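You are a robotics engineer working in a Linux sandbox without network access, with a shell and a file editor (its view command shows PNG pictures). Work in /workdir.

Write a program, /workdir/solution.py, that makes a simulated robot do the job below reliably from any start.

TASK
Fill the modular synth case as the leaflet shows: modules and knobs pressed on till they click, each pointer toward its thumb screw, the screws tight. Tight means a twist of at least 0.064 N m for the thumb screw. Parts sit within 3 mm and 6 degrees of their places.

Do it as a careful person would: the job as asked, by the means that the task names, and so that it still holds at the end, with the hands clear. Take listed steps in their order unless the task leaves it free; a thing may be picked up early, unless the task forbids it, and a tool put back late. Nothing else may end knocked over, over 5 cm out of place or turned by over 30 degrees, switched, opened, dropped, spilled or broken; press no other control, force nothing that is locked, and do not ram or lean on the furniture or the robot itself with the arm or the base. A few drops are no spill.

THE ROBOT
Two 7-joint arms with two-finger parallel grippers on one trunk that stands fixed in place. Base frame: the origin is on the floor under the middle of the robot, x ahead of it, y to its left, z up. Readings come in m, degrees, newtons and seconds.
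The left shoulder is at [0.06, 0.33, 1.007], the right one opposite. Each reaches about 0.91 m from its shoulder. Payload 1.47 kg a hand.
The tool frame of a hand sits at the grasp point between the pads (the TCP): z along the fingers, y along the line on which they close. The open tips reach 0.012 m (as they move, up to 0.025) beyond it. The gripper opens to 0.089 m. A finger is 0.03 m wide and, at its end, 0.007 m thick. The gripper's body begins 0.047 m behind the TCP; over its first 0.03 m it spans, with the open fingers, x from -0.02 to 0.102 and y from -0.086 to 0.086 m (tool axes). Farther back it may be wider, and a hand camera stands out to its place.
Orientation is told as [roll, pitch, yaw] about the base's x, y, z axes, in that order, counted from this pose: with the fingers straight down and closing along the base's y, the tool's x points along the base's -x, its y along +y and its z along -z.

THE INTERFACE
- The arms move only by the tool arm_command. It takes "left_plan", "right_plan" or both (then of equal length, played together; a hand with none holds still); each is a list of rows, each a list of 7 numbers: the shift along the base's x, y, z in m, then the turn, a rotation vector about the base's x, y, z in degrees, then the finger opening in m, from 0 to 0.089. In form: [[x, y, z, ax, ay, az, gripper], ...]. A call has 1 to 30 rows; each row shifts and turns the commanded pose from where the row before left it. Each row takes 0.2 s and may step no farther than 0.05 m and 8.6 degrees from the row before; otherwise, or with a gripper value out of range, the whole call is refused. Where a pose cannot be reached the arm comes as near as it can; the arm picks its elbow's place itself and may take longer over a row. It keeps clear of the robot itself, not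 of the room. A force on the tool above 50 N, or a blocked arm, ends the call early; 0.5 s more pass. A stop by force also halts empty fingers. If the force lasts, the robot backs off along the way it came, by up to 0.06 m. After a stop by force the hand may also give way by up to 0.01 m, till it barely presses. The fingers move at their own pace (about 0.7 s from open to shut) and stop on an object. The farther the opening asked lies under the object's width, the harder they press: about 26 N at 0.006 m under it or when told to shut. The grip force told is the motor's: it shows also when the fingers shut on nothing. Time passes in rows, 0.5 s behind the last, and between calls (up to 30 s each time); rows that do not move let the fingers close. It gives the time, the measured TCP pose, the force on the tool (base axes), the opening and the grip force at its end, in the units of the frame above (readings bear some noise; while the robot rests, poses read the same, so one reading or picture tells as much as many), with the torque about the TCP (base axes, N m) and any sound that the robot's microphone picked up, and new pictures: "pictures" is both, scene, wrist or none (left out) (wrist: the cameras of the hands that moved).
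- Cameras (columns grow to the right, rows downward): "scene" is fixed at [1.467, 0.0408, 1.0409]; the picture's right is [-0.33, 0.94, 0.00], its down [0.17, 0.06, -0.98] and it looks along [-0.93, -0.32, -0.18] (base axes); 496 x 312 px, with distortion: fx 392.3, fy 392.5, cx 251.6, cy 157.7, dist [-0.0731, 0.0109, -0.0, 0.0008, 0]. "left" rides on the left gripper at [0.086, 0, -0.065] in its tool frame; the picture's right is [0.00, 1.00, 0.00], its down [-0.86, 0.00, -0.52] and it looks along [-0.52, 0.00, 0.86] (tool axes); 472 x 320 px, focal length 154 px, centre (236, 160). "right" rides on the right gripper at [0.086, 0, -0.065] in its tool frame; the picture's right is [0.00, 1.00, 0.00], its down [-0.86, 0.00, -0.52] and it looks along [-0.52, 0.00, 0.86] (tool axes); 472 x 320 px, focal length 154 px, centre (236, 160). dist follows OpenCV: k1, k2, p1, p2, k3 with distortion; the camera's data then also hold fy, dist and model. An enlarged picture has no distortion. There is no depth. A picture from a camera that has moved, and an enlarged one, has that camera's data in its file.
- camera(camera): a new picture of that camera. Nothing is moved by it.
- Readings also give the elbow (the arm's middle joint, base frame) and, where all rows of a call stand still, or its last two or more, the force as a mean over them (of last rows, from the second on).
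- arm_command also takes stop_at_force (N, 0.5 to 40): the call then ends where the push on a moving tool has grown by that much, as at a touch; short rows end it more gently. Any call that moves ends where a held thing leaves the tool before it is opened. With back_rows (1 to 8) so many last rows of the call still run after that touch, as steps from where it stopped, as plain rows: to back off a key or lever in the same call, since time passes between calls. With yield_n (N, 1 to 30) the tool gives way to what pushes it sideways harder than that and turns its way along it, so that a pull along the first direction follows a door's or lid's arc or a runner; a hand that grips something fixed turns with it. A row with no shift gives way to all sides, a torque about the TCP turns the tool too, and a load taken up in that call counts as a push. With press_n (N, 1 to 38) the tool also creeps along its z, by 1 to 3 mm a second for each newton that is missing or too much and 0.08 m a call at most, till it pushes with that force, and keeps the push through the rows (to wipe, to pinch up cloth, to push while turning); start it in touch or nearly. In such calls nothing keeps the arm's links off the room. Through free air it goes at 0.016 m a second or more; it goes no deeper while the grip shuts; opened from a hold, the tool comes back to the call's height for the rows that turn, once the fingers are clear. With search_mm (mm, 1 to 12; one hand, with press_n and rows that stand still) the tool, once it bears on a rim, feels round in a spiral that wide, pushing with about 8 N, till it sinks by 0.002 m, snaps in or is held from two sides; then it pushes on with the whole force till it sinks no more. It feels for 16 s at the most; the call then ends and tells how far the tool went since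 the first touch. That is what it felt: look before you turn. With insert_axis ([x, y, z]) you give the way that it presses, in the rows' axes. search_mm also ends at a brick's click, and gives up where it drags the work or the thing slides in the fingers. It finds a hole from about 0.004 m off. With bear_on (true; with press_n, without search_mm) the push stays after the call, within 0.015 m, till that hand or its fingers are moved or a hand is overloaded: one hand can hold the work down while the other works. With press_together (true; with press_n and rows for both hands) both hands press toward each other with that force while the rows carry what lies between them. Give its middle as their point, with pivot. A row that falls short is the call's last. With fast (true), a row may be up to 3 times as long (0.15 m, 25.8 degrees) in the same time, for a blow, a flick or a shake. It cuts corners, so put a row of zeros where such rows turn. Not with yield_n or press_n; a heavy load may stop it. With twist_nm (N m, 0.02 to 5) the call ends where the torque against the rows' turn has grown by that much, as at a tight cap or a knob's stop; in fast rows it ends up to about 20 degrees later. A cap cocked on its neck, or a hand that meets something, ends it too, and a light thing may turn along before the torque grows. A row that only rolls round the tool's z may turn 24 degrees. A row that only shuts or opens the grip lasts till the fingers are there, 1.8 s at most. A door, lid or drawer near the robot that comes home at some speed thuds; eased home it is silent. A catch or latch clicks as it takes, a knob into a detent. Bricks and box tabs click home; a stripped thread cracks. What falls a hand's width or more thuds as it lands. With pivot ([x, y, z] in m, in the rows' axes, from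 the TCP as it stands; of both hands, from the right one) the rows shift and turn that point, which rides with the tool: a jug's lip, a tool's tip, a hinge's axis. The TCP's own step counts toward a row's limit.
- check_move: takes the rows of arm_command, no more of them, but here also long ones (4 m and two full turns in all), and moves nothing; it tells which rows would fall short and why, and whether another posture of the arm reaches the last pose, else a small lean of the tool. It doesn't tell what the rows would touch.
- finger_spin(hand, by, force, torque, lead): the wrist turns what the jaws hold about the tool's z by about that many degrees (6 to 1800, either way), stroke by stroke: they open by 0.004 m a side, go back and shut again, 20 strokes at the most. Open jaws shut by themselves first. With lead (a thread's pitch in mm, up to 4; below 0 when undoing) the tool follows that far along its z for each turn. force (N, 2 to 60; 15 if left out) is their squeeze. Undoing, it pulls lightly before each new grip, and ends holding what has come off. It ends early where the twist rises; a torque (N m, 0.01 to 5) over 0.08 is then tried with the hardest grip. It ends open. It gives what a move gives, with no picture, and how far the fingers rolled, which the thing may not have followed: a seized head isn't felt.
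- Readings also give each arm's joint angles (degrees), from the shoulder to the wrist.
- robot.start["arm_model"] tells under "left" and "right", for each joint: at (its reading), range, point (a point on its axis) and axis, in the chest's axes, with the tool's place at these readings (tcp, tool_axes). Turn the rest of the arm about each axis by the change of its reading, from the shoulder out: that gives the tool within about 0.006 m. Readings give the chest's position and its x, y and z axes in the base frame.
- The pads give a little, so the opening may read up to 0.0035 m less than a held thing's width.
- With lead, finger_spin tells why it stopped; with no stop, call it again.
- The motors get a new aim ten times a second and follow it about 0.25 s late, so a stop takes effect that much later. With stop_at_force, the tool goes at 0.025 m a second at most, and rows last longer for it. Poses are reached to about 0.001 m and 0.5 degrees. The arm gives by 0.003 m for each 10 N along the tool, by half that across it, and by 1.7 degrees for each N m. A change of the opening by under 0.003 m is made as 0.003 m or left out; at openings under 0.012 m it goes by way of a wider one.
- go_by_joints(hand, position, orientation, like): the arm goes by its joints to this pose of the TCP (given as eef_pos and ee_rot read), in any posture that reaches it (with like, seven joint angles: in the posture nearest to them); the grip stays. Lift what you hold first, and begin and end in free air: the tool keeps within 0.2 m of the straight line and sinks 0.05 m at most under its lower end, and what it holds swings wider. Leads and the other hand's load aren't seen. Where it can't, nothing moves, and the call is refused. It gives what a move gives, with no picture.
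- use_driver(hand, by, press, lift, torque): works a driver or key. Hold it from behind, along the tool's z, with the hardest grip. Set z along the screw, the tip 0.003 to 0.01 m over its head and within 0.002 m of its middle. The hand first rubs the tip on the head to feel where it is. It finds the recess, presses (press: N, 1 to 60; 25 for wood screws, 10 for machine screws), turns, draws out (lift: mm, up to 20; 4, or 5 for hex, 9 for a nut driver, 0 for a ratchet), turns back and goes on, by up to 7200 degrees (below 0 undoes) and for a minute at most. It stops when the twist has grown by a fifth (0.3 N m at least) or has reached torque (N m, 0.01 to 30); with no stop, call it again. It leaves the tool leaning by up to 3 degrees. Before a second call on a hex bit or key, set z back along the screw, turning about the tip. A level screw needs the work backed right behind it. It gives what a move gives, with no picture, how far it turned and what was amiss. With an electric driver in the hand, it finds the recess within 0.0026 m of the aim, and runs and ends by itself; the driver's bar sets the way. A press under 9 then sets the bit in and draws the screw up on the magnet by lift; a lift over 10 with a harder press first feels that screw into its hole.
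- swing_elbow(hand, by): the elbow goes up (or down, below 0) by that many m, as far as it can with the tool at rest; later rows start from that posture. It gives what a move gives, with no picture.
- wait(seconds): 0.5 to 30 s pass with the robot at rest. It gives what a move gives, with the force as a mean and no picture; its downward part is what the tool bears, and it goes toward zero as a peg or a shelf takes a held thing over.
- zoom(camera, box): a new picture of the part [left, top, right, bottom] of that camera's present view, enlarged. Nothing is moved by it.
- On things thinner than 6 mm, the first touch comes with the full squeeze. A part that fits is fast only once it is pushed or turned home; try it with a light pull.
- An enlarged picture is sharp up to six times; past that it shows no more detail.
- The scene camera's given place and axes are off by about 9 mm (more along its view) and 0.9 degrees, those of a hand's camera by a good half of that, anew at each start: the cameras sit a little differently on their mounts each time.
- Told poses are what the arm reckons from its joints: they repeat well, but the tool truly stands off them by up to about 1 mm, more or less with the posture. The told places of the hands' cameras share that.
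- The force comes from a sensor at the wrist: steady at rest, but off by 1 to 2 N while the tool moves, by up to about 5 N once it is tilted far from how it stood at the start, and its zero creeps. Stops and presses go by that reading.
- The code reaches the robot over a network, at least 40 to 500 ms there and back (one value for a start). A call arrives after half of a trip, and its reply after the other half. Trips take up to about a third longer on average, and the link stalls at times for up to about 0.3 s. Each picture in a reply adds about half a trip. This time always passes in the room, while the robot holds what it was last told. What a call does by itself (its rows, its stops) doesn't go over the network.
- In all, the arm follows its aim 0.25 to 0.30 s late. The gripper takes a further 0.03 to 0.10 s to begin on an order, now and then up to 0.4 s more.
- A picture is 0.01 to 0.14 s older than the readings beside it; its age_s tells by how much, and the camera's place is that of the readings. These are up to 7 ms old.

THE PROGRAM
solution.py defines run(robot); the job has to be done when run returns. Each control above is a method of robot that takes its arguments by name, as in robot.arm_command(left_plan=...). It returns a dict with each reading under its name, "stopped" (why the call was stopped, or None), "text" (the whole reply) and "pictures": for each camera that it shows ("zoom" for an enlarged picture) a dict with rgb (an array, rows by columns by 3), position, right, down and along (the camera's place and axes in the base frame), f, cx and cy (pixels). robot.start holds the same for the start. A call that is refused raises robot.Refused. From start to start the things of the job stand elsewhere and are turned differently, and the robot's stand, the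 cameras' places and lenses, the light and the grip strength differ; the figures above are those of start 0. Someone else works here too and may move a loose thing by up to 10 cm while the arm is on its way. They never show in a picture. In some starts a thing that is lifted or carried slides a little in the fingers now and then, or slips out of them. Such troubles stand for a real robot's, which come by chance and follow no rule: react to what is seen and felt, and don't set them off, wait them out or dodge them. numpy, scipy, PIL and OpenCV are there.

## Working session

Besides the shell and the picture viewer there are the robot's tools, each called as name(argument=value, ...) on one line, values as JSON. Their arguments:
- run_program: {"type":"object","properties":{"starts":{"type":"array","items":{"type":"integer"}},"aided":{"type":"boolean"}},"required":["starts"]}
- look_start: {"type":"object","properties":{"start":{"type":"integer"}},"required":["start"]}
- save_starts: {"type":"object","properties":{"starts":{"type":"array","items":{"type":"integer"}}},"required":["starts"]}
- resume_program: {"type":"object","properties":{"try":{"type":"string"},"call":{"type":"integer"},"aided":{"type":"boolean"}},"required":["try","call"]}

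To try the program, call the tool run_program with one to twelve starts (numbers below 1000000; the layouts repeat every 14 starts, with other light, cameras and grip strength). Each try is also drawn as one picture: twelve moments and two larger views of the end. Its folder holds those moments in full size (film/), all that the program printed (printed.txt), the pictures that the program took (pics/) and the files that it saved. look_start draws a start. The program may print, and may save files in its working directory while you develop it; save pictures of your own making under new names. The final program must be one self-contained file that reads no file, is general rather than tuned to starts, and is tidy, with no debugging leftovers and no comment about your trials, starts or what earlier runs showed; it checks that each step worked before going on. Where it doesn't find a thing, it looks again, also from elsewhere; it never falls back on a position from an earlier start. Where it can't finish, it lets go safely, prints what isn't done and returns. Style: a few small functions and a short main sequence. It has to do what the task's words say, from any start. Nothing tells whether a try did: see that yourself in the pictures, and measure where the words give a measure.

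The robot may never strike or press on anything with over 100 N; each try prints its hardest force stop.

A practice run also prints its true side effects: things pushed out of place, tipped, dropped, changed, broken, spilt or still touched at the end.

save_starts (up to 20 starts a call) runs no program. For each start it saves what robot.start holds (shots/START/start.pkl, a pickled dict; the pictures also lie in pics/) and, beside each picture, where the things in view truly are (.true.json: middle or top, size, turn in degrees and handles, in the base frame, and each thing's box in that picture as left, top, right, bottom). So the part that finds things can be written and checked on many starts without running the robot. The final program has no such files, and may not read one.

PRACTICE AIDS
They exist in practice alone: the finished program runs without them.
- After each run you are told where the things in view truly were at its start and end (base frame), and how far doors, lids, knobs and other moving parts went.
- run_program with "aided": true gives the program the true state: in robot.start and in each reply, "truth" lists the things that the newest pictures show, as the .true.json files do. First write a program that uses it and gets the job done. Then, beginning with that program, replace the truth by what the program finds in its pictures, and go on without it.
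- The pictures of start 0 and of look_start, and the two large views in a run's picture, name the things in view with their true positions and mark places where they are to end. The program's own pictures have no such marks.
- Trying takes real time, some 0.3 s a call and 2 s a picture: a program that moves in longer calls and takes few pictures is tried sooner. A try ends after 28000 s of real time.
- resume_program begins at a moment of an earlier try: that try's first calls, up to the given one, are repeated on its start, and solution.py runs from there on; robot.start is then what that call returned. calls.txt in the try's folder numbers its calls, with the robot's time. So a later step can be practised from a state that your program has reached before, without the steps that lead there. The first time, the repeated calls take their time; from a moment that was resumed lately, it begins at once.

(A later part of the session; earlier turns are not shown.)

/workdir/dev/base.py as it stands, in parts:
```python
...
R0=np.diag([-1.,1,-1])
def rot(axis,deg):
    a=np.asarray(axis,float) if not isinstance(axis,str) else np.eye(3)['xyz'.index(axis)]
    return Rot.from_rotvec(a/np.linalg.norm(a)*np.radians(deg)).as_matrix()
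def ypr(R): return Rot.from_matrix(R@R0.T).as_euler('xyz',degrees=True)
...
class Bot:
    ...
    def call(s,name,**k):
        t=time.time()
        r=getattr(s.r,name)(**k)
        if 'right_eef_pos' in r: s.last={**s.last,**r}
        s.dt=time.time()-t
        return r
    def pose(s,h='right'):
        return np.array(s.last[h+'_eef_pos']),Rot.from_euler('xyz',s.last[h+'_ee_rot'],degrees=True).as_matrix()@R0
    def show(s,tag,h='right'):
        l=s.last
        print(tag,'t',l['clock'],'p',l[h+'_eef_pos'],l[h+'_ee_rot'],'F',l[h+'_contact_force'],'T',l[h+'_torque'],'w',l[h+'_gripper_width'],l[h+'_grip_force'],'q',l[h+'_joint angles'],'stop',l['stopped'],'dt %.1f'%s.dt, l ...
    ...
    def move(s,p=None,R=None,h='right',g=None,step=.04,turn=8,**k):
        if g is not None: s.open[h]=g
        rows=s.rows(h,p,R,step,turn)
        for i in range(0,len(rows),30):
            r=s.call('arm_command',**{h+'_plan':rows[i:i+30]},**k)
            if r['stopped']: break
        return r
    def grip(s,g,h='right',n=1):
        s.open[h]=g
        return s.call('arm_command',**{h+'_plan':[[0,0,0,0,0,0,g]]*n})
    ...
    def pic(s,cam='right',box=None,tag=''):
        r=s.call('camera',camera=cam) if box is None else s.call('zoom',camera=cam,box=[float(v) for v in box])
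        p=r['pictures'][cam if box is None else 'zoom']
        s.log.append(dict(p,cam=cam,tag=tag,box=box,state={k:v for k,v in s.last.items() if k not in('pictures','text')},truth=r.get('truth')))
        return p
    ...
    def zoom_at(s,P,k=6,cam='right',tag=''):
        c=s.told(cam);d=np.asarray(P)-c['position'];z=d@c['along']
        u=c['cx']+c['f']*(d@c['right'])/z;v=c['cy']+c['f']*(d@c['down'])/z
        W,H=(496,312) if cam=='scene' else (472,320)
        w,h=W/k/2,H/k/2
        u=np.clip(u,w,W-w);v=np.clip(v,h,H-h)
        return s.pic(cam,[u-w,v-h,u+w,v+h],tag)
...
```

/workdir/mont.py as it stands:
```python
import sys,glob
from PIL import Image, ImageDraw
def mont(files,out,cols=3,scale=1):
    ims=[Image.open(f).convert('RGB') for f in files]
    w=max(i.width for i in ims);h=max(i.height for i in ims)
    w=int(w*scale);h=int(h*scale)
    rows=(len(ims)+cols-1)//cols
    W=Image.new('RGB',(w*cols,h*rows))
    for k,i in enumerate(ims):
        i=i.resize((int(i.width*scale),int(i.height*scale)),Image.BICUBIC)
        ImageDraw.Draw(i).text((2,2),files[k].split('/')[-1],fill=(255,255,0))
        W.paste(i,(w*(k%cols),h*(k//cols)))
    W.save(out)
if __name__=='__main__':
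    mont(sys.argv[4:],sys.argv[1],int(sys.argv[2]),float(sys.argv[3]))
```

run_program(starts=[4])

```text
start 4: the program ran to its end; ended at 31 s after 26 calls; force stops 0; side effects: none; picture: runs/004_start4/film.png
truly, at the start (base frame, m): modular synth case middle [0.701, -0.111, 0.752], turned -88.0 degrees; oscillator module middle [0.571, -0.017, 0.756], turned -7.0 degrees; noise module middle [0.87, -0.128, 0.75], turned -143.0 degrees; filter module middle [0.455, -0.067, 0.756], turned -179.0 degrees; thumb screw middle [0.416, -0.309, 0.738], turned 3.0 degrees; thumb screw middle [0.444, -0.227, 0.738], turned 63.0 degrees; thumb screw middle [0.594, -0.159, 0.738], turned -13.0 degrees; blue knob middle [0.555, -0.234, 0.738], turned -62.0 degrees; red knob middle [0.601, -0.246, 0.738], turned -94.0 degrees; screw block middle [0.525, -0.172, 0.738], turned 180.0 degrees; modular synth leaflet middle [0.69, -0.384, 0.863], turned 180.0 degrees
truly, at the end (base frame, m): modular synth case middle [0.701, -0.111, 0.752], turned -88.0 degrees; oscillator module middle [0.571, -0.017, 0.756], turned -7.0 degrees; noise module middle [0.87, -0.128, 0.75], turned -143.0 degrees; filter module middle [0.455, -0.067, 0.756], turned -179.0 degrees; thumb screw middle [0.416, -0.309, 0.738], turned 3.0 degrees; thumb screw middle [0.444, -0.227, 0.738], turned 63.0 degrees; thumb screw middle [0.594, -0.159, 0.738], turned -13.0 degrees; blue knob middle [0.555, -0.234, 0.738], turned -62.0 degrees; red knob middle [0.601, -0.246, 0.738], turned -94.0 degrees; screw block middle [0.525, -0.172, 0.738], turned 180.0 degrees; modular synth leaflet middle [0.69, -0.384, 0.863], turned 180.0 degrees
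ce', 'right_joint angles', 'right_elbow', "right joints allow a turn about the tool's z of", 'chest position', 'chest axes', 'pictures']
{'position': array([ 0.4133, -0.2495,  1.0659]), 'right': array([9.e-04, 1.e+00, 2.e-04]), 'down': array([ 0.8564, -0.0009,  0.5164]), 'along': array([ 5.164e-01, -3.000e-04, -8.564e-01]), 'f': 153.7, 'cx': 236.0, 'cy': 160.0, 'age_s': 0.125}
{'stopped': None, 'text': 'right hand would fall short: row 1 (row 1: joint 7 at its end (1 is at the shoulder); short by 0.088 m and 0.0 degrees; no clear posture reaches the last pose from here)', 'right hand would fall short': 'row 1 (row 1: joint 7 at its end (1 is at the shoulder); short by 0.088 m and 0.0 degrees; no clear posture reaches the last pose from here)', 'pictures': {}}
l t 7.1 p [0.4845, 0.0489, 1.0067] [0.0, 0.0, -76.3] F [0.4, 0.1, 0.4] T [-0.02, 0.06, 0.0] w 0.0887 0.1 q [165.5, -92.8, -49.0, 95.9, -88.6, 131.0, -175.5] stop None dt 1.6 
l t 12.3 p [0.4997, 0.0509, 0.9999] [-179.9, 58.8, -90.1] F [-0.1, 0.5, 3.4] T [0.46, 0.0, 0.01] w 0.0887 0.0 q [113.9, -110.5, -97.7, 128.5, 26.1, 35.5, -127.6] stop None dt 1.7 
r t 13.3 p [0.5003, -0.2502, 0.9994] [0.0, 0.0, 0.0] F [0.2, -0.2, 0.0] T [0.04, 0.03, 0.0] w 0.0887 0.1 q [-78.4, -32.5, 74.1, 115.7, 32.1, 76.6, 164.6] stop None dt 0.4 
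g t 14.3 p [0.5003, -0.2501, 0.9994] [0.0, 0.0, 0.0] F [0.2, -0.1, 0.0] T [0.02, 0.02, 0.01] w 0.0887 0.0 q [-78.4, -32.5, 74.1, 115.7, 32.1, 76.6, 164.6] stop None dt 0.3 
g t 17.1 p [0.5004, -0.2501, 0.9994] [0.0, 0.0, 0.0] F [0.2, -0.1, 0.0] T [0.02, 0.03, 0.0] w 0.0399 0.1 q [-78.4, -32.5, 74.1, 115.7, 32.1, 76.6, 164.6] stop None dt 0.4 
g t 19.2 p [0.5004, -0.2501, 0.9994] [0.0, 0.0, 0.0] F [0.2, 0.0, -0.1] T [0.01, 0.03, 0.01] w 0.016 0.1 q [-78.4, -32.5, 74.1, 115.7, 32.1, 76.6, 164.6] stop None dt 0.4 
r t 23.8 p [0.5003, -0.2504, 1.0008] [0.1, 0.0, 90.3] F [0.1, -0.1, 0.1] T [0.02, 0.02, 0.0] w 0.016 0.1 q [-60.5, -14.0, 65.2, 116.9, 13.6, 69.6, 89.0] stop None dt 1.0 
g t 25.4 p [0.5003, -0.2503, 1.0008] [0.1, 0.0, 90.2] F [0.3, 0.0, 0.1] T [0.0, 0.04, 0.01] w 0.0884 0.1 q [-60.5, -14.0, 65.3, 116.9, 13.6, 69.6, 89.1] stop None dt 0.7 
g t 27.8 p [0.5003, -0.2503, 1.0008] [0.1, 0.0, 90.2] F [0.3, -0.2, -0.1] T [0.04, 0.04, 0.0] w 0.0399 0.1 q [-60.5, -14.0, 65.3, 116.9, 13.6, 69.6, 89.1] stop None dt 0.5 
g t 29.7 p [0.5003, -0.2503, 1.0008] [0.1, 0.0, 90.2] F [0.1, -0.2, 0.0] T [0.03, 0.01, 0.0] w 0.016 0.0 q [-60.5, -14.0, 65.3, 116.9, 13.6, 69.6, 89.1] stop None dt 0.5
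```

```bash
cd /workdir; head -30 runs/004_start4/printed.txt; ls runs/004_start4 runs/004_start4/pics; python3 mont.py pics/m.png 3 1.2 $(ls runs/004_start4/pics/*.png | tail -n +4)
```

```text
a t 1.5 p [0.5003, -0.2495, 1.0004] [0.0, 0.3, 0.0] F [0.3, -0.2, -0.2] T [0.03, 0.01, 0.01] w 0.0887 0.1 q [-78.6, -32.4, 74.2, 115.3, 32.0, 77.0, 164.8] stop None dt 0.4 
clock: 1.5
left_eef_pos: [0.3902, 0.0325, 1.0507]
left_ee_rot: [0.0, 0.0, 0.0]
left_contact_force: [0.4, 0.5, 0.1]
left_torque: [-0.09, 0.06, -0.01]
left_gripper_width: 0.0887
left_grip_force: 0.1
left_joint angles: [32.8, -6.9, 8.7, 110.7, 1.1, 76.1, -138.9]
left_elbow: [0.0692, 0.3149, 1.3041]
right_eef_pos: [0.5003, -0.2495, 1.0004]
right_ee_rot: [0.0, 0.3, 0.0]
right_contact_force: [0.3, -0.2, -0.2]
right_torque: [0.03, 0.01, 0.01]
right_gripper_width: 0.0887
right_grip_force: 0.1
right_joint angles: [-78.6, -32.4, 74.2, 115.3, 32.0, 77.0, 164.8]
right_elbow: [0.0812, -0.1781, 1.262]
right joints allow a turn about the tool's z of: [30.0, -360.0]
chest position: [0.0002, -0.0001, 1.0071]
chest axes: [[1.0, 0.0, -0.0002], [0.0, 1.0, 0.0], [0.0002, 0.0, 1.0]]
['stopped', 'text', 'clock', 'left_eef_pos', 'left_ee_rot', 'left_contact_force', 'left_torque', 'left_gripper_width', 'left_grip_force', 'left_joint angles', 'left_elbow', 'right_eef_pos', 'right_ee_rot', 'right_contact_force', 'right_torque', 'right_gripper_width', 'right_grip_force', 'right_joint angles', 'right_elbow', "right joints allow a turn about the tool's z of", 'chest position', 'chest axes', 'pictures']
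{'position': array([ 0.4133, -0.2495,  1.0659]), 'right': array([9.e-04, 1.e+00, 2.e-04]), 'down': array([ 0.8564, -0.0009,  0.5164]), 'along': array([ 5.164e-01, -3.000e-04, -8.564e-01]), 'f': 153.7, 'cx': 236.0, 'cy': 160.0, 'age_s': 0.125}
{'stopped': None, 'text': 'right hand would fall short: row 1 (row 1: joint 7 at its end (1 is at the shoulder); short by 0.088 m and 0.0 degrees; no clear posture reaches the last pose from here)', 'right hand would fall short': 'row 1 (row 1: joint 7 at its end (1 is at the shoulder); short by 0.088 m and 0.0 degrees; no clear posture reaches the last pose from here)', 'pictures': {}}
l t 7.1 p [0.4845, 0.0489, 1.0067] [0.0, 0.0, -76.3] F [0.4, 0.1, 0.4] T [-0.02, 0.06, 0.0] w 0.0887 0.1 q [165.5, -92.8, -49.0, 95.9, -88.6, 131.0, -175.5] stop None dt 1.6 
l t 12.3 p [0.4997, 0.0509, 0.9999] [-179.9, 58.8, -90.1] F [-0.1, 0.5, 3.4] T [0.46, 0.0, 0.01] w 0.0887 0.0 q [113.9, -110.5, -97.7, 128.5, 26.1, 35.5, -127.6] stop None dt 1.7 
r t 13.3 p [0.5003, -0.2502, 0.9994] [0.0, 0.0, 0.0] F [0.2, -0.2, 0.0] T [0.04, 0.03, 0.0] w 0.0887 0.1 q [-78.4, -32.5, 74.1, 115.7, 32.1, 76.6, 164.6] stop None dt 0.4 
g t 14.3 p [0.5003, -0.2501, 0.9994] [0.0, 0.0, 0.0] F [0.2, -0.1, 0.0] T [0.02, 0.02, 0.01] w 0.0887 0.0 q [-78.4, -32.5, 74.1, 115.7, 32.1, 76.6, 164.6] stop None dt 0.3 
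g t 17.1 p [0.5004, -0.2501, 0.9994] [0.0, 0.0, 0.0] F [0.2, -0.1, 0.0] T [0.02, 0.03, 0.0] w 0.0399 0.1 q [-78.4, -32.5, 74.1, 115.7, 32.1, 76.6, 164.6] stop None dt 0.4 
g t 19.2 p [0.5004, -0.2501, 0.9994] [0.0, 0.0, 0.0] F [0.2, 0.0, -0.1] T [0.01, 0.03, 0.01] w 0.016 0.1 q [-78.4, -32.5, 74.1, 115.7, 32.1, 76.6, 164.6] stop None dt 0.4 
runs/004_start4:
calls.txt
film
film.png
log.pkl
pics
printed.txt
solution.py

runs/004_start4/pics:
000_left.json
000_left.png
000_right.json
000_right.png
000_scene.json
000_scene.png
002_right.json
002_right.png
010_zoom.json
010_zoom.png
011_zoom.json
011_zoom.png
012_right.json
012_right.png
014_zoom.json
014_zoom.png
016_right.json
016_right.png
018_zoom.json
018_zoom.png
019_zoom.json
019_zoom.png
020_right.json
020_right.png
024_zoom.json
024_zoom.png
025_zoom.json
025_zoom.png
027_zoom.json
027_zoom.png
030_zoom.json
030_zoom.png
031_zoom.json
031_zoom.png
```

View /workdir/pics/m.png

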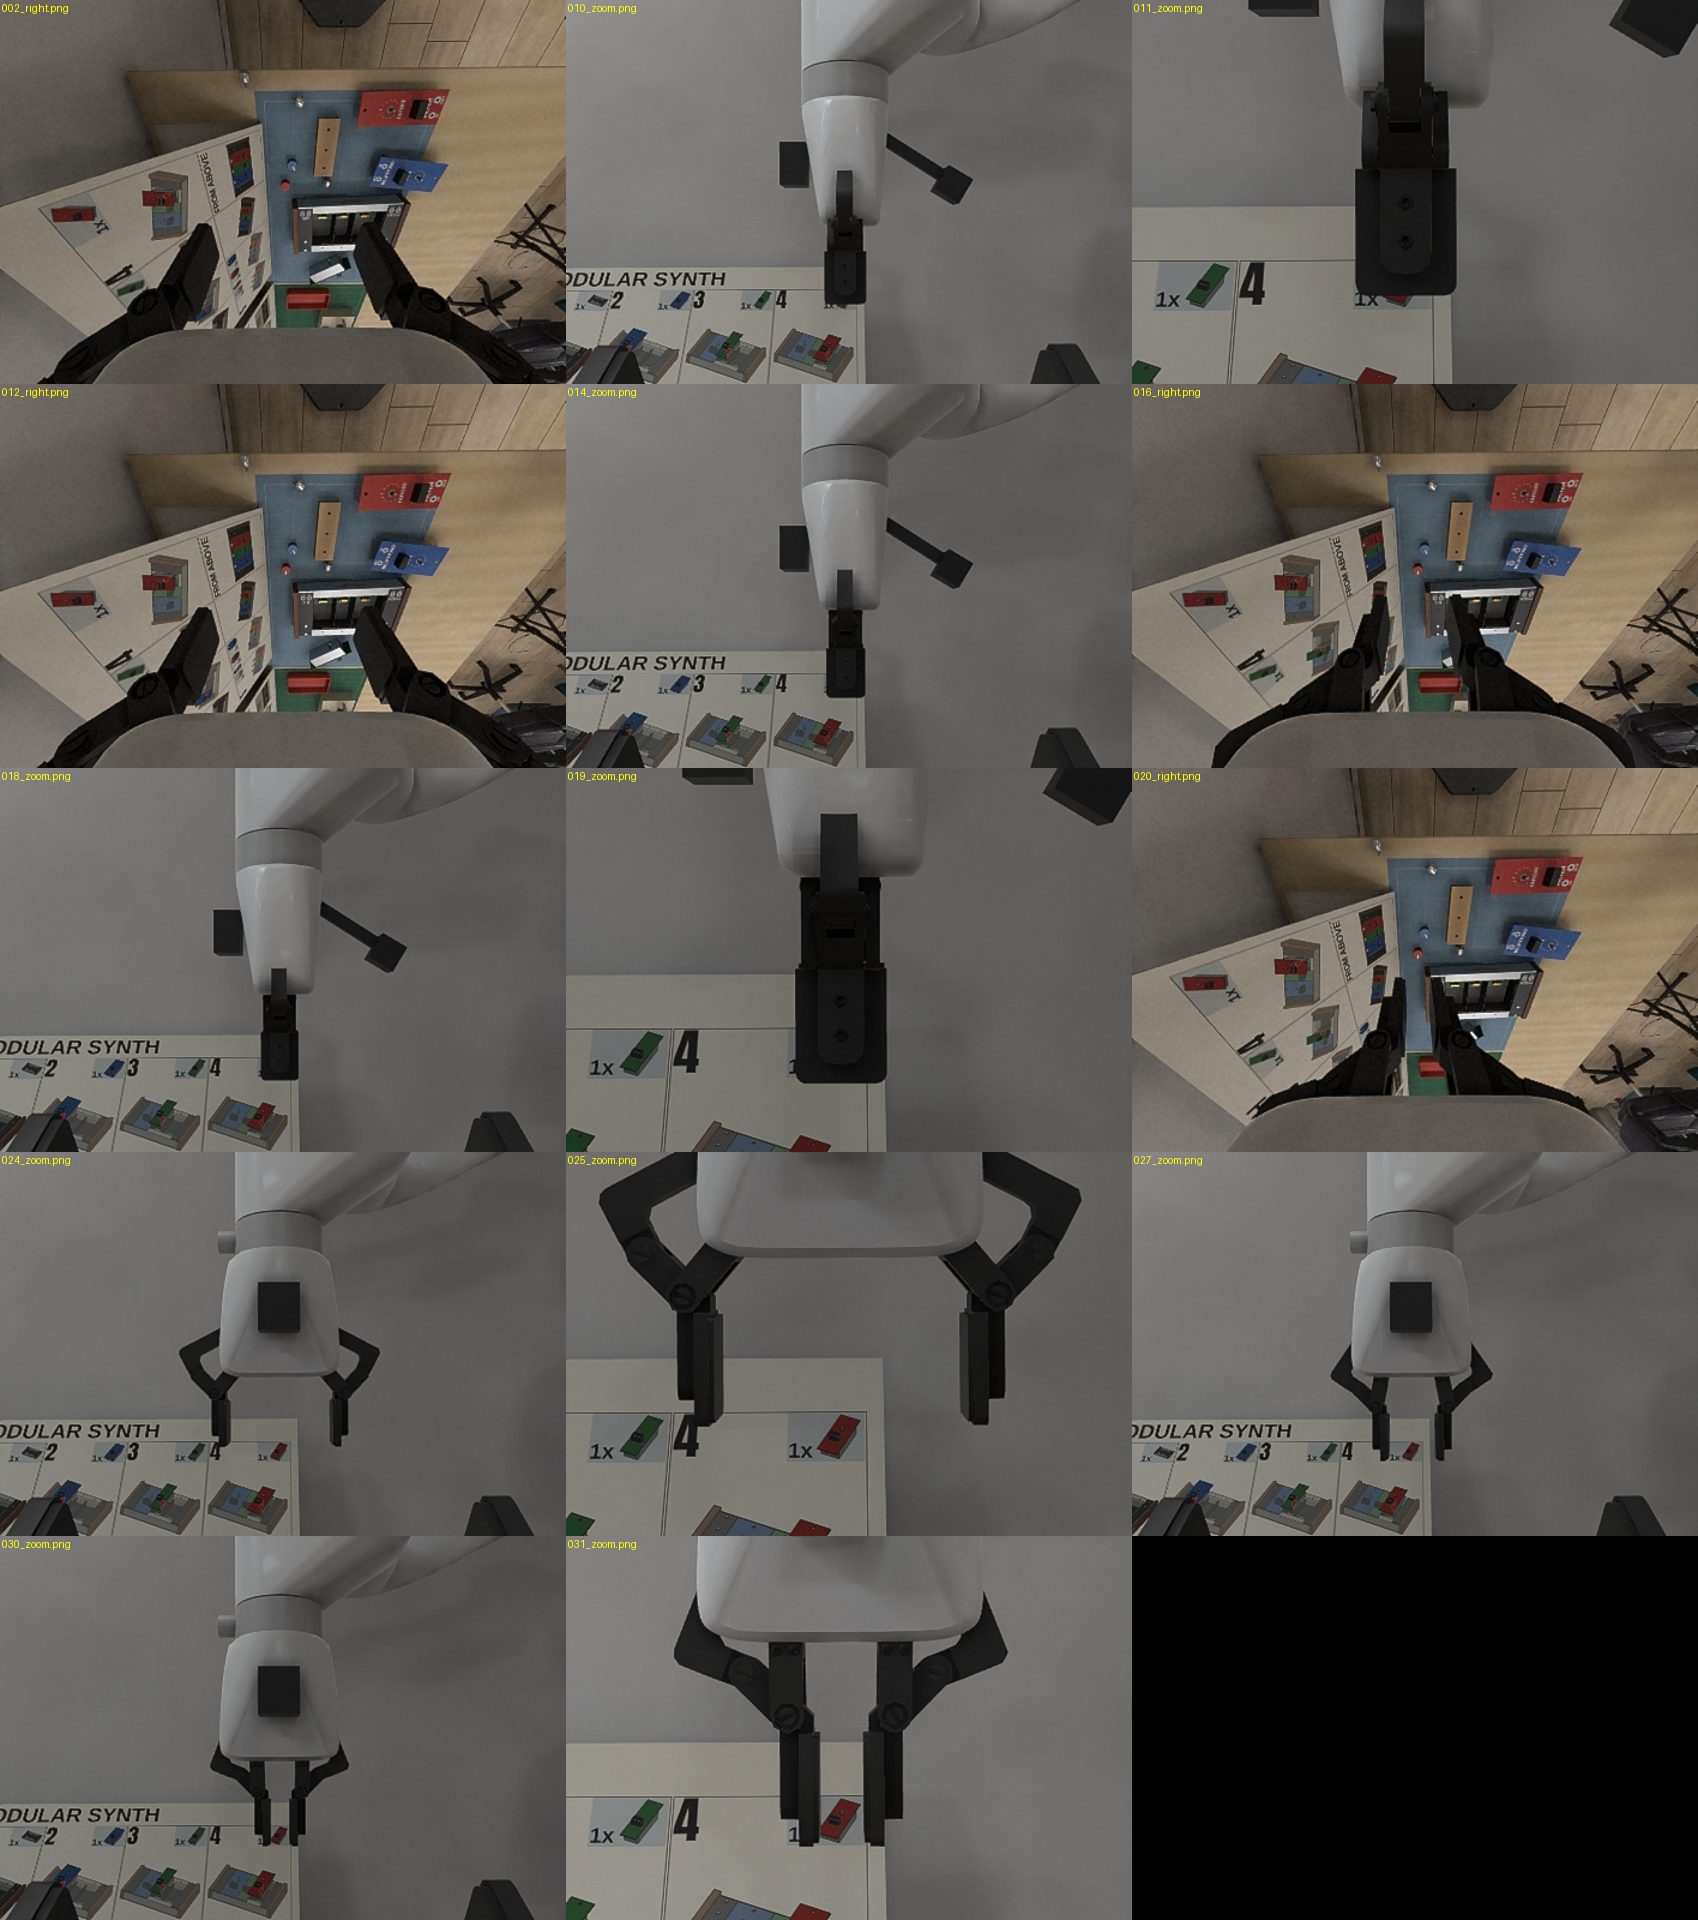

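```bash
cd /workdir; cat > dev/viz.py <<'E'
import numpy as np, cv2, pickle, sys
def proj(c,P):
    d=np.asarray(P)-c['position'];z=d@c['along']
    return np.stack([c['cx']+c['f']*(d@c['right'])/z,c['cy']+c['f']*(d@c['down'])/z],-1)
def rect(c,O,ex,ey,xr,yr,res,grid=.01,gain=1.0):
    xs=np.arange(xr[0],xr[1],res);ys=np.arange(yr[0],yr[1],res)
    X,Y=np.meshgrid(xs,ys)
    P=np.asarray(O)+X[...,None]*np.asarray(ex)+Y[...,None]*np.asarray(ey)
    uv=(proj(c,P)-.5).astype(np.float32)
    im=cv2.remap(c['rgb'],uv[...,0],uv[...,1],cv2.INTER_CUBIC)
    im=np.clip(255*(im/255.)**(1/gain),0,255).astype(np.uint8)
    if grid:
        ov=im.copy()
        for g in np.arange(np.ceil(xr[0]/grid),xr[1]/grid):
            u=int(round((g*grid-xr[0])/res));cv2.line(ov,(u,0),(u,len(ys)),(255,255,0),1)
        for g in np.arange(np.ceil(yr[0]/grid),yr[1]/grid):
            v=int(round((g*grid-yr[0])/res));cv2.line(ov,(0,v),(len(xs),v),(255,255,0),1)
        im=cv2.addWeighted(im,.75,ov,.25,0)
        for g in np.arange(np.ceil(xr[0]/grid),xr[1]/grid):
            u=int(round((g*grid-xr[0])/res));cv2.putText(im,'%d'%round(g*grid*1000),(u-8,10),0,.33,(255,0,255),1)
        for g in np.arange(np.ceil(yr[0]/grid),yr[1]/grid):
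            v=int(round((g*grid-yr[0])/res));cv2.putText(im,'%d'%round(g*grid*1000),(0,v+3),0,.33,(255,0,255),1)
    return im
def tile(ims,cols):
    h=max(i.shape[0] for i in ims);w=max(i.shape[1] for i in ims)
    rows=-(-len(ims)//cols);W=np.zeros((rows*h,cols*w,3),np.uint8)
    for k,i in enumerate(ims): W[k//cols*h:k//cols*h+i.shape[0],k%cols*w:k%cols*w+i.shape[1]]=i
    return W
def save(name,im): cv2.imwrite(name,im[...,::-1])
E
cat > /tmp/a.py <<'E'
import sys;sys.path.insert(0,'/workdir/dev')
from viz import *
L=pickle.load(open('runs/004_start4/log.pkl','rb'))
for i,l in enumerate(L): print(i,l['tag'],l['cam'],l['f'])
O=np.array([.5003,-.2502,1.0])
a=[rect(L[i],O,[-1,0,0],[0,0,-1],(-.1,.13),(-.26,.04),.0005,.02,1.5) for i in (6,9,12)]
b=[rect(L[7],O+[0,.012,0],[-1,0,0],[0,0,-1],(-.05,.05),(-.07,.04),.00022,.01,2),rect(L[10],O+[0,.016,0],[-1,0,0],[0,0,-1],(-.02,.08),(-.07,.04),.00022,.01,2),rect(L[13],O+[0,.016,0],[-1,0,0],[0,0,-1],(-.05,.05),(-.07,.04),.00022,.01,2)]
save('pics/m.png',tile(a+b,3))
E
python3 /tmp/a.py
```

```text
0  right 153.7
1 0 0.089 left 384.1
2 0 0.089 left 920.8
3  right 153.7
4 0 0.04 left 384.1
5  right 153.7
6 0 0.016 left 384.1
7 0 0.016 left 920.8
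8  right 153.7
9 90 0.089 left 384.1
10 90 0.089 left 920.8
11 90 0.04 left 384.1
12 90 0.016 left 384.1
13 90 0.016 left 920.8
```

View /workdir/pics/m.png

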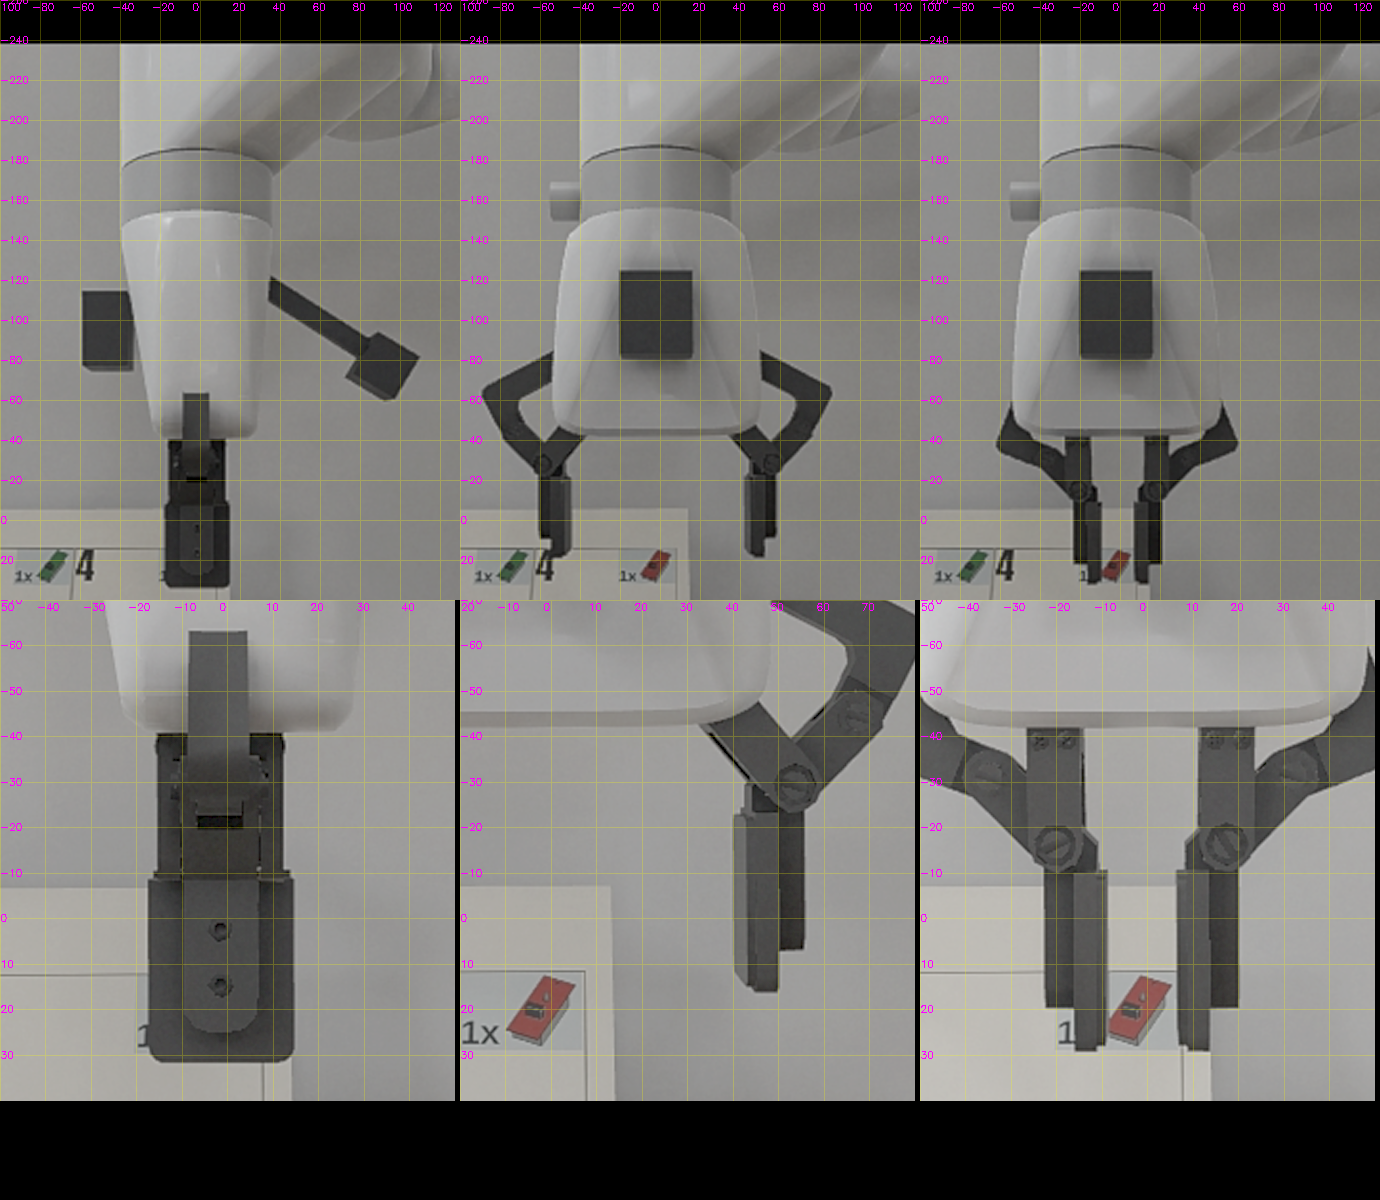

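```bash
cd /workdir; cat > dev/kin.py <<'E'
def rodr(w):
    return Rot.from_rotvec(w).as_matrix()
class Kin:
    def __init__(s,start,h='right'):
        m=start['arm_model'][h];C=np.array(start['chest axes']).T;c=np.array(start['chest position'])
        s.at=np.radians(m['at']);s.lim=np.radians(m['range'])
        s.pt=np.array(m['point'])@C.T+c;s.ax=np.array(m['axis'])@C.T;s.ax/=np.linalg.norm(s.ax,axis=1)[:,None]
        s.p=C@m['tcp']+c;s.R=Rot.from_matrix(C@np.array(m['tool_axes']).T).as_matrix()
    def fk(s,q):
        n=len(q);R=np.tile(np.eye(3),(n,1,1));t=np.zeros((n,3));pts=[];axs=[]
        for i in range(7):
            pts.append(R@s.pt[i]+t);axs.append(R@s.ax[i])
            R=R@rodr((q[:,i]-s.at[i])[:,None]*s.ax[i]);t=pts[-1]-R@s.pt[i]
        return R@s.p+t,R@s.R,np.stack(pts,1),np.stack(axs,1)
    def ik(s,p,R,q=None,iters=40):
        p=np.atleast_2d(p);R=R.reshape(-1,3,3)
        lo,hi=s.lim[:,0]+.1,s.lim[:,1]-.1;lo[3]=np.radians(36)
        d=p-s.pt[0];az=np.arctan2(d[:,1],d[:,0])*s.ax[0,2]
        home=np.tile(np.radians([0,20,0,90,0,70,0]),(len(p),1));home[:,0]=az
        if q is None:
            q=home.copy();_,Rh,_,a=s.fk(q)
            Q=Rot.from_matrix(R@Rh.transpose(0,2,1)).as_quat(canonical=True)
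            q[:,6]=np.clip(2*np.arctan2((Q[:,:3]*a[:,6]).sum(1),Q[:,3]),lo[6],hi[6])
        for it in range(iters):
            pp,RR,pts,axs=s.fk(q)
            e=np.c_[p-pp,.25*Rot.from_matrix(R@RR.transpose(0,2,1)).as_rotvec()]
            J=np.concatenate([np.cross(axs,pp[:,None]-pts),.25*axs],2)
            pull=(home-q)*[.1,0,.1,0,.03,0,0]*(it<iters-12)
            g=np.einsum('nji,ni->nj',J,e)
            free=~(((q<=lo)&(g<0))|((q>=hi)&(g>0)));J=J*free[...,None]
            A=J.transpose(0,2,1)@J+1e-4*np.eye(6)
            dq=pull+(J@np.linalg.solve(A,(e-np.einsum('nji,nj->ni',J,pull))[...,None]))[...,0]
            q=np.clip(q+dq/np.maximum(1,np.abs(dq).max(1,keepdims=True)/.3),lo,hi)
        return q,np.linalg.norm(e,axis=1)
def goto(b,K,p,R,g=None):
    if g is not None: b.open['right']=g
    q0=np.radians(b.last['right_joint angles'])
    q1,e=K.ik(np.array(p,float),R)
    if e[0]>1e-3: print('unreachable',p,e);return False
    n=int(np.ceil(np.abs(q1[0]-q0).max()/np.radians(6)))+1
    P,RR,_,_=K.fk(q0+np.linspace(0,1,n+1)[:,None]*(q1[0]-q0))
    P[:,2]=np.maximum(P[:,2],min(P[0,2],P[-1,2]))
    rows=np.c_[np.diff(P,axis=0),np.degrees(Rot.from_matrix(RR[1:]@RR[:-1].transpose(0,2,1)).as_rotvec())]
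    out=[]
    for r in rows:
        k=int(np.ceil(max(np.linalg.norm(r[:3])/.049,np.linalg.norm(r[3:])/8.5,1e-6)))
        out+=[[*map(float,r/k),b.open['right']]]*k
    for i in range(0,len(out),30): b.call('arm_command',right_plan=out[i:i+30])
    b.show('goto');print('   want',np.round(p,4),ypr(R).round(1),np.degrees(q1[0]).round(0))
    return True
def lean(az,tilt,roll=0):
    return rot('z',az)@rot('y',-tilt)@rot('z',180+roll)@R0
def things(b):
    return b.r.start['truth']
E
cat > dev/e2.py <<'E'
def view(b,K,P,R,dist,k,off=(.05,0),tag=''):
    p=np.array(P)-R@np.array([off[0],off[1],dist])
    if not goto(b,K,p,R): return
    b.call('wait',seconds=.5)
    b.zoom_at(P,k,tag=tag)
def run(robot):
    b=Bot(robot);K=Kin(robot.start)
    T={t['name']:np.array(t['centre']) for t in things(b)}
    b.move([.4,.35,1.1],None,h='left');b.show('l','left')
    b.move(b.pose()[0]*[1,1,0]+[0,0,1.08])
    goto(b,K,[.55,-.05,1.05],lean(20,20))
    b.call('wait',seconds=.5);b.pic()
    goto(b,K,[.6,.02,.85],lean(30,0))
    for g in (.089,.05,.02):
        b.grip(g);b.call('wait',seconds=.5);b.show('g')
        p,R=b.pose()
        b.zoom_at(p,2.2,tag=f'fing {g}')
        if g<.03: b.zoom_at(p+R@[0,0,.015],6,tag=f'fing {g}')
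        else:
            for sg in (1,-1): b.zoom_at(p+R@[0,sg*g/2,.01],6,tag=f'fing {g}')
    b.grip(.089)
    c=T['modular synth case']+[0,0,.02]
    for az,tilt,roll in((10,31,0),(10,0,60),(10,0,-60),(10,10,140),(10,65,0)):
        view(b,K,c,lean(az,tilt,roll),.13,1.7,tag='case')
    for n in('oscillator module','filter module'):
        c=T[n]+[0,0,.01]
        for az,tilt,roll in((0,31,0),(0,0,90),(0,0,170)):
            view(b,K,c,lean(az,tilt,roll),.09,2.2,tag=n)
    b.save()
E
cat dev/base.py dev/kin.py dev/e2.py > solution.py
```

```text
(no output)
```

run_program(starts=[5], aided=true)

```text
start 5: the program ran to its end; ended at 106 s after 58 calls; force stops 0; side effects: module filter on the floor; picture: runs/005_start5/film.png
truly, at the start (base frame, m): modular synth case middle [0.702, -0.209, 0.752], turned -97.0 degrees; oscillator module middle [0.558, -0.258, 0.756], turned 178.0 degrees; noise module middle [0.906, -0.16, 0.75], turned 165.0 degrees; filter module middle [0.457, -0.199, 0.756], turned -157.0 degrees; thumb screw middle [0.438, -0.4, 0.738], turned 27.0 degrees; thumb screw middle [0.47, -0.304, 0.738], turned -146.0 degrees; thumb screw middle [0.729, -0.389, 0.738], turned 85.0 degrees; blue knob middle [0.49, -0.42, 0.738], turned 94.0 degrees; red knob middle [0.573, -0.455, 0.738], turned 151.0 degrees; screw block middle [0.525, -0.372, 0.738], turned 180.0 degrees; modular synth leaflet middle [0.69, -0.584, 0.863], turned 180.0 degrees
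truly, at the end (base frame, m): modular synth case middle [0.702, -0.209, 0.752], turned -97.0 degrees; oscillator module middle [0.432, -0.188, 0.756], turned -153.0 degrees; noise module middle [0.906, -0.16, 0.75], turned 165.0 degrees; filter module middle [0.27, -0.237, 0.025], turned 109.0 degrees; thumb screw middle [0.438, -0.4, 0.738], turned 27.0 degrees; thumb screw middle [0.47, -0.304, 0.738], turned -146.0 degrees; thumb screw middle [0.729, -0.389, 0.738], turned 85.0 degrees; blue knob middle [0.49, -0.42, 0.738], turned 94.0 degrees; red knob middle [0.573, -0.455, 0.738], turned 151.0 degrees; screw block middle [0.525, -0.372, 0.738], turned 180.0 degrees; modular synth leaflet middle [0.69, -0.584, 0.863], turned 180.0 degrees
849 -0.256   0.902 ] [   0.    0. -110.] [  7.  34.   0.  80.  -0.  66. -63.]
goto t 39.8 p [0.6698, -0.1708, 0.9015] [0.2, 0.1, 130.1] F [-0.1, -0.5, 0.0] T [0.06, -0.02, 0.0] w 0.0888 0.1 q [-4.8, 37.8, 27.6, 78.7, -18.1, 68.0, 74.6] stop None dt 1.3 
   want [ 0.6699 -0.1707  0.902 ] [  0.   0. 130.] [15. 35.  0. 79.  0. 66. 65.]
goto t 50.2 p [0.7222, -0.2371, 0.9061] [6.5, -7.6, -30.3] F [-0.2, -0.5, -0.3] T [0.08, -0.03, 0.02] w 0.0888 0.0 q [-30.3, 50.4, 59.1, 78.8, -47.0, 65.3, -118.4] stop None dt 0.9 
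   want [ 0.7225 -0.238   0.9067] [  6.5  -7.6 -30.4] [   8.   35.    0.   82.    0.   54. -142.]
goto t 57.4 p [0.5656, -0.2336, 0.7838] [0.3, 65.3, -169.5] F [0.8, 0.6, 3.0] T [-0.19, -0.09, 0.07] w 0.0888 0.0 q [9.6, 46.9, 1.7, 144.4, 1.0, -76.6, -1.2] stop None dt 1.8 
   want [ 0.5652 -0.2331  0.7816] [  -0.   65. -170.] [ 12.  47.  -1. 144.   1. -76.   1.]
goto t 63.5 p [0.4686, -0.2581, 0.8153] [-0.2, 30.7, 179.6] F [0.4, 0.1, -0.7] T [-0.03, -0.02, -0.01] w 0.0888 0.0 q [-10.6, 2.6, 10.8, 146.9, -111.0, 0.6, 111.4] stop None dt 2.1 
   want [ 0.4688 -0.258   0.8174] [  0.  31. 180.] [   0.    2.    0.  147. -112.    0.  112.]
goto t 73.4 p [0.558, -0.3069, 0.855] [-0.1, -0.1, -89.7] F [0.0, -0.3, 0.3] T [0.05, -0.01, 0.0] w 0.0888 0.0 q [-24.4, 15.3, 28.3, 119.4, -9.9, 47.6, -80.5] stop None dt 0.7 
   want [ 0.558 -0.308  0.856] [  0.   0. -90.] [  3.  13.   0. 120.  -0.  47. -87.]
goto t 78.6 p [0.6078, -0.2663, 0.8564] [0.2, -0.2, -9.8] F [0.5, -0.4, -0.1] T [0.04, 0.06, 0.01] w 0.0888 0.1 q [-27.8, 27.8, 39.1, 106.0, -21.2, 53.5, -149.3] stop None dt 1.2 
   want [ 0.6072 -0.2667  0.856 ] [  0.   0. -10.] [   7.   22.    0.  107.    0.   51. -163.]
goto t 89.9 p [0.3677, -0.2002, 0.8174] [0.0, 31.1, -180.0] F [0.0, 0.1, -0.2] T [-0.03, -0.01, -0.02] w 0.0888 0.0 q [28.2, -15.1, -12.1, 165.8, -96.5, 11.2, 109.3] stop None dt 1.2 
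   want [ 0.3678 -0.199   0.8174] [  0.  31. 180.] [-25. -25.  51. 175. -34.  -9.  62.]
goto t 99.4 p [0.4569, -0.2483, 0.8563] [0.1, 0.0, -89.8] F [0.0, -0.5, 0.2] T [0.08, 0.01, 0.0] w 0.0888 0.1 q [39.6, -2.9, -27.9, 139.8, -2.0, 42.6, -77.1] stop None dt 0.5 
   want [ 0.457 -0.249  0.856] [  0.   0. -90.] [ 12.  -2.   0. 140.   0.  43. -78.]
goto t 104.5 p [0.5054, -0.2077, 0.8551] [-0.3, 0.1, -9.9] F [0.2, -0.1, 0.0] T [0.02, 0.04, 0.0] w 0.0888 0.1 q [36.5, 8.1, -21.4, 127.6, 3.8, 45.1, -157.5] stop None dt 1.0 
   want [ 0.5062 -0.2077  0.856 ] [  0.   0. -10.] [  15.    7.    0.  128.    0.   45. -155.]
```

```bash
cd /workdir; R=$(ls -d runs/*|tail -1); python3 mont.py pics/m.png 4 1 $(ls $R/pics/*.png | tail -n +4)
```

```text
(no output)
```

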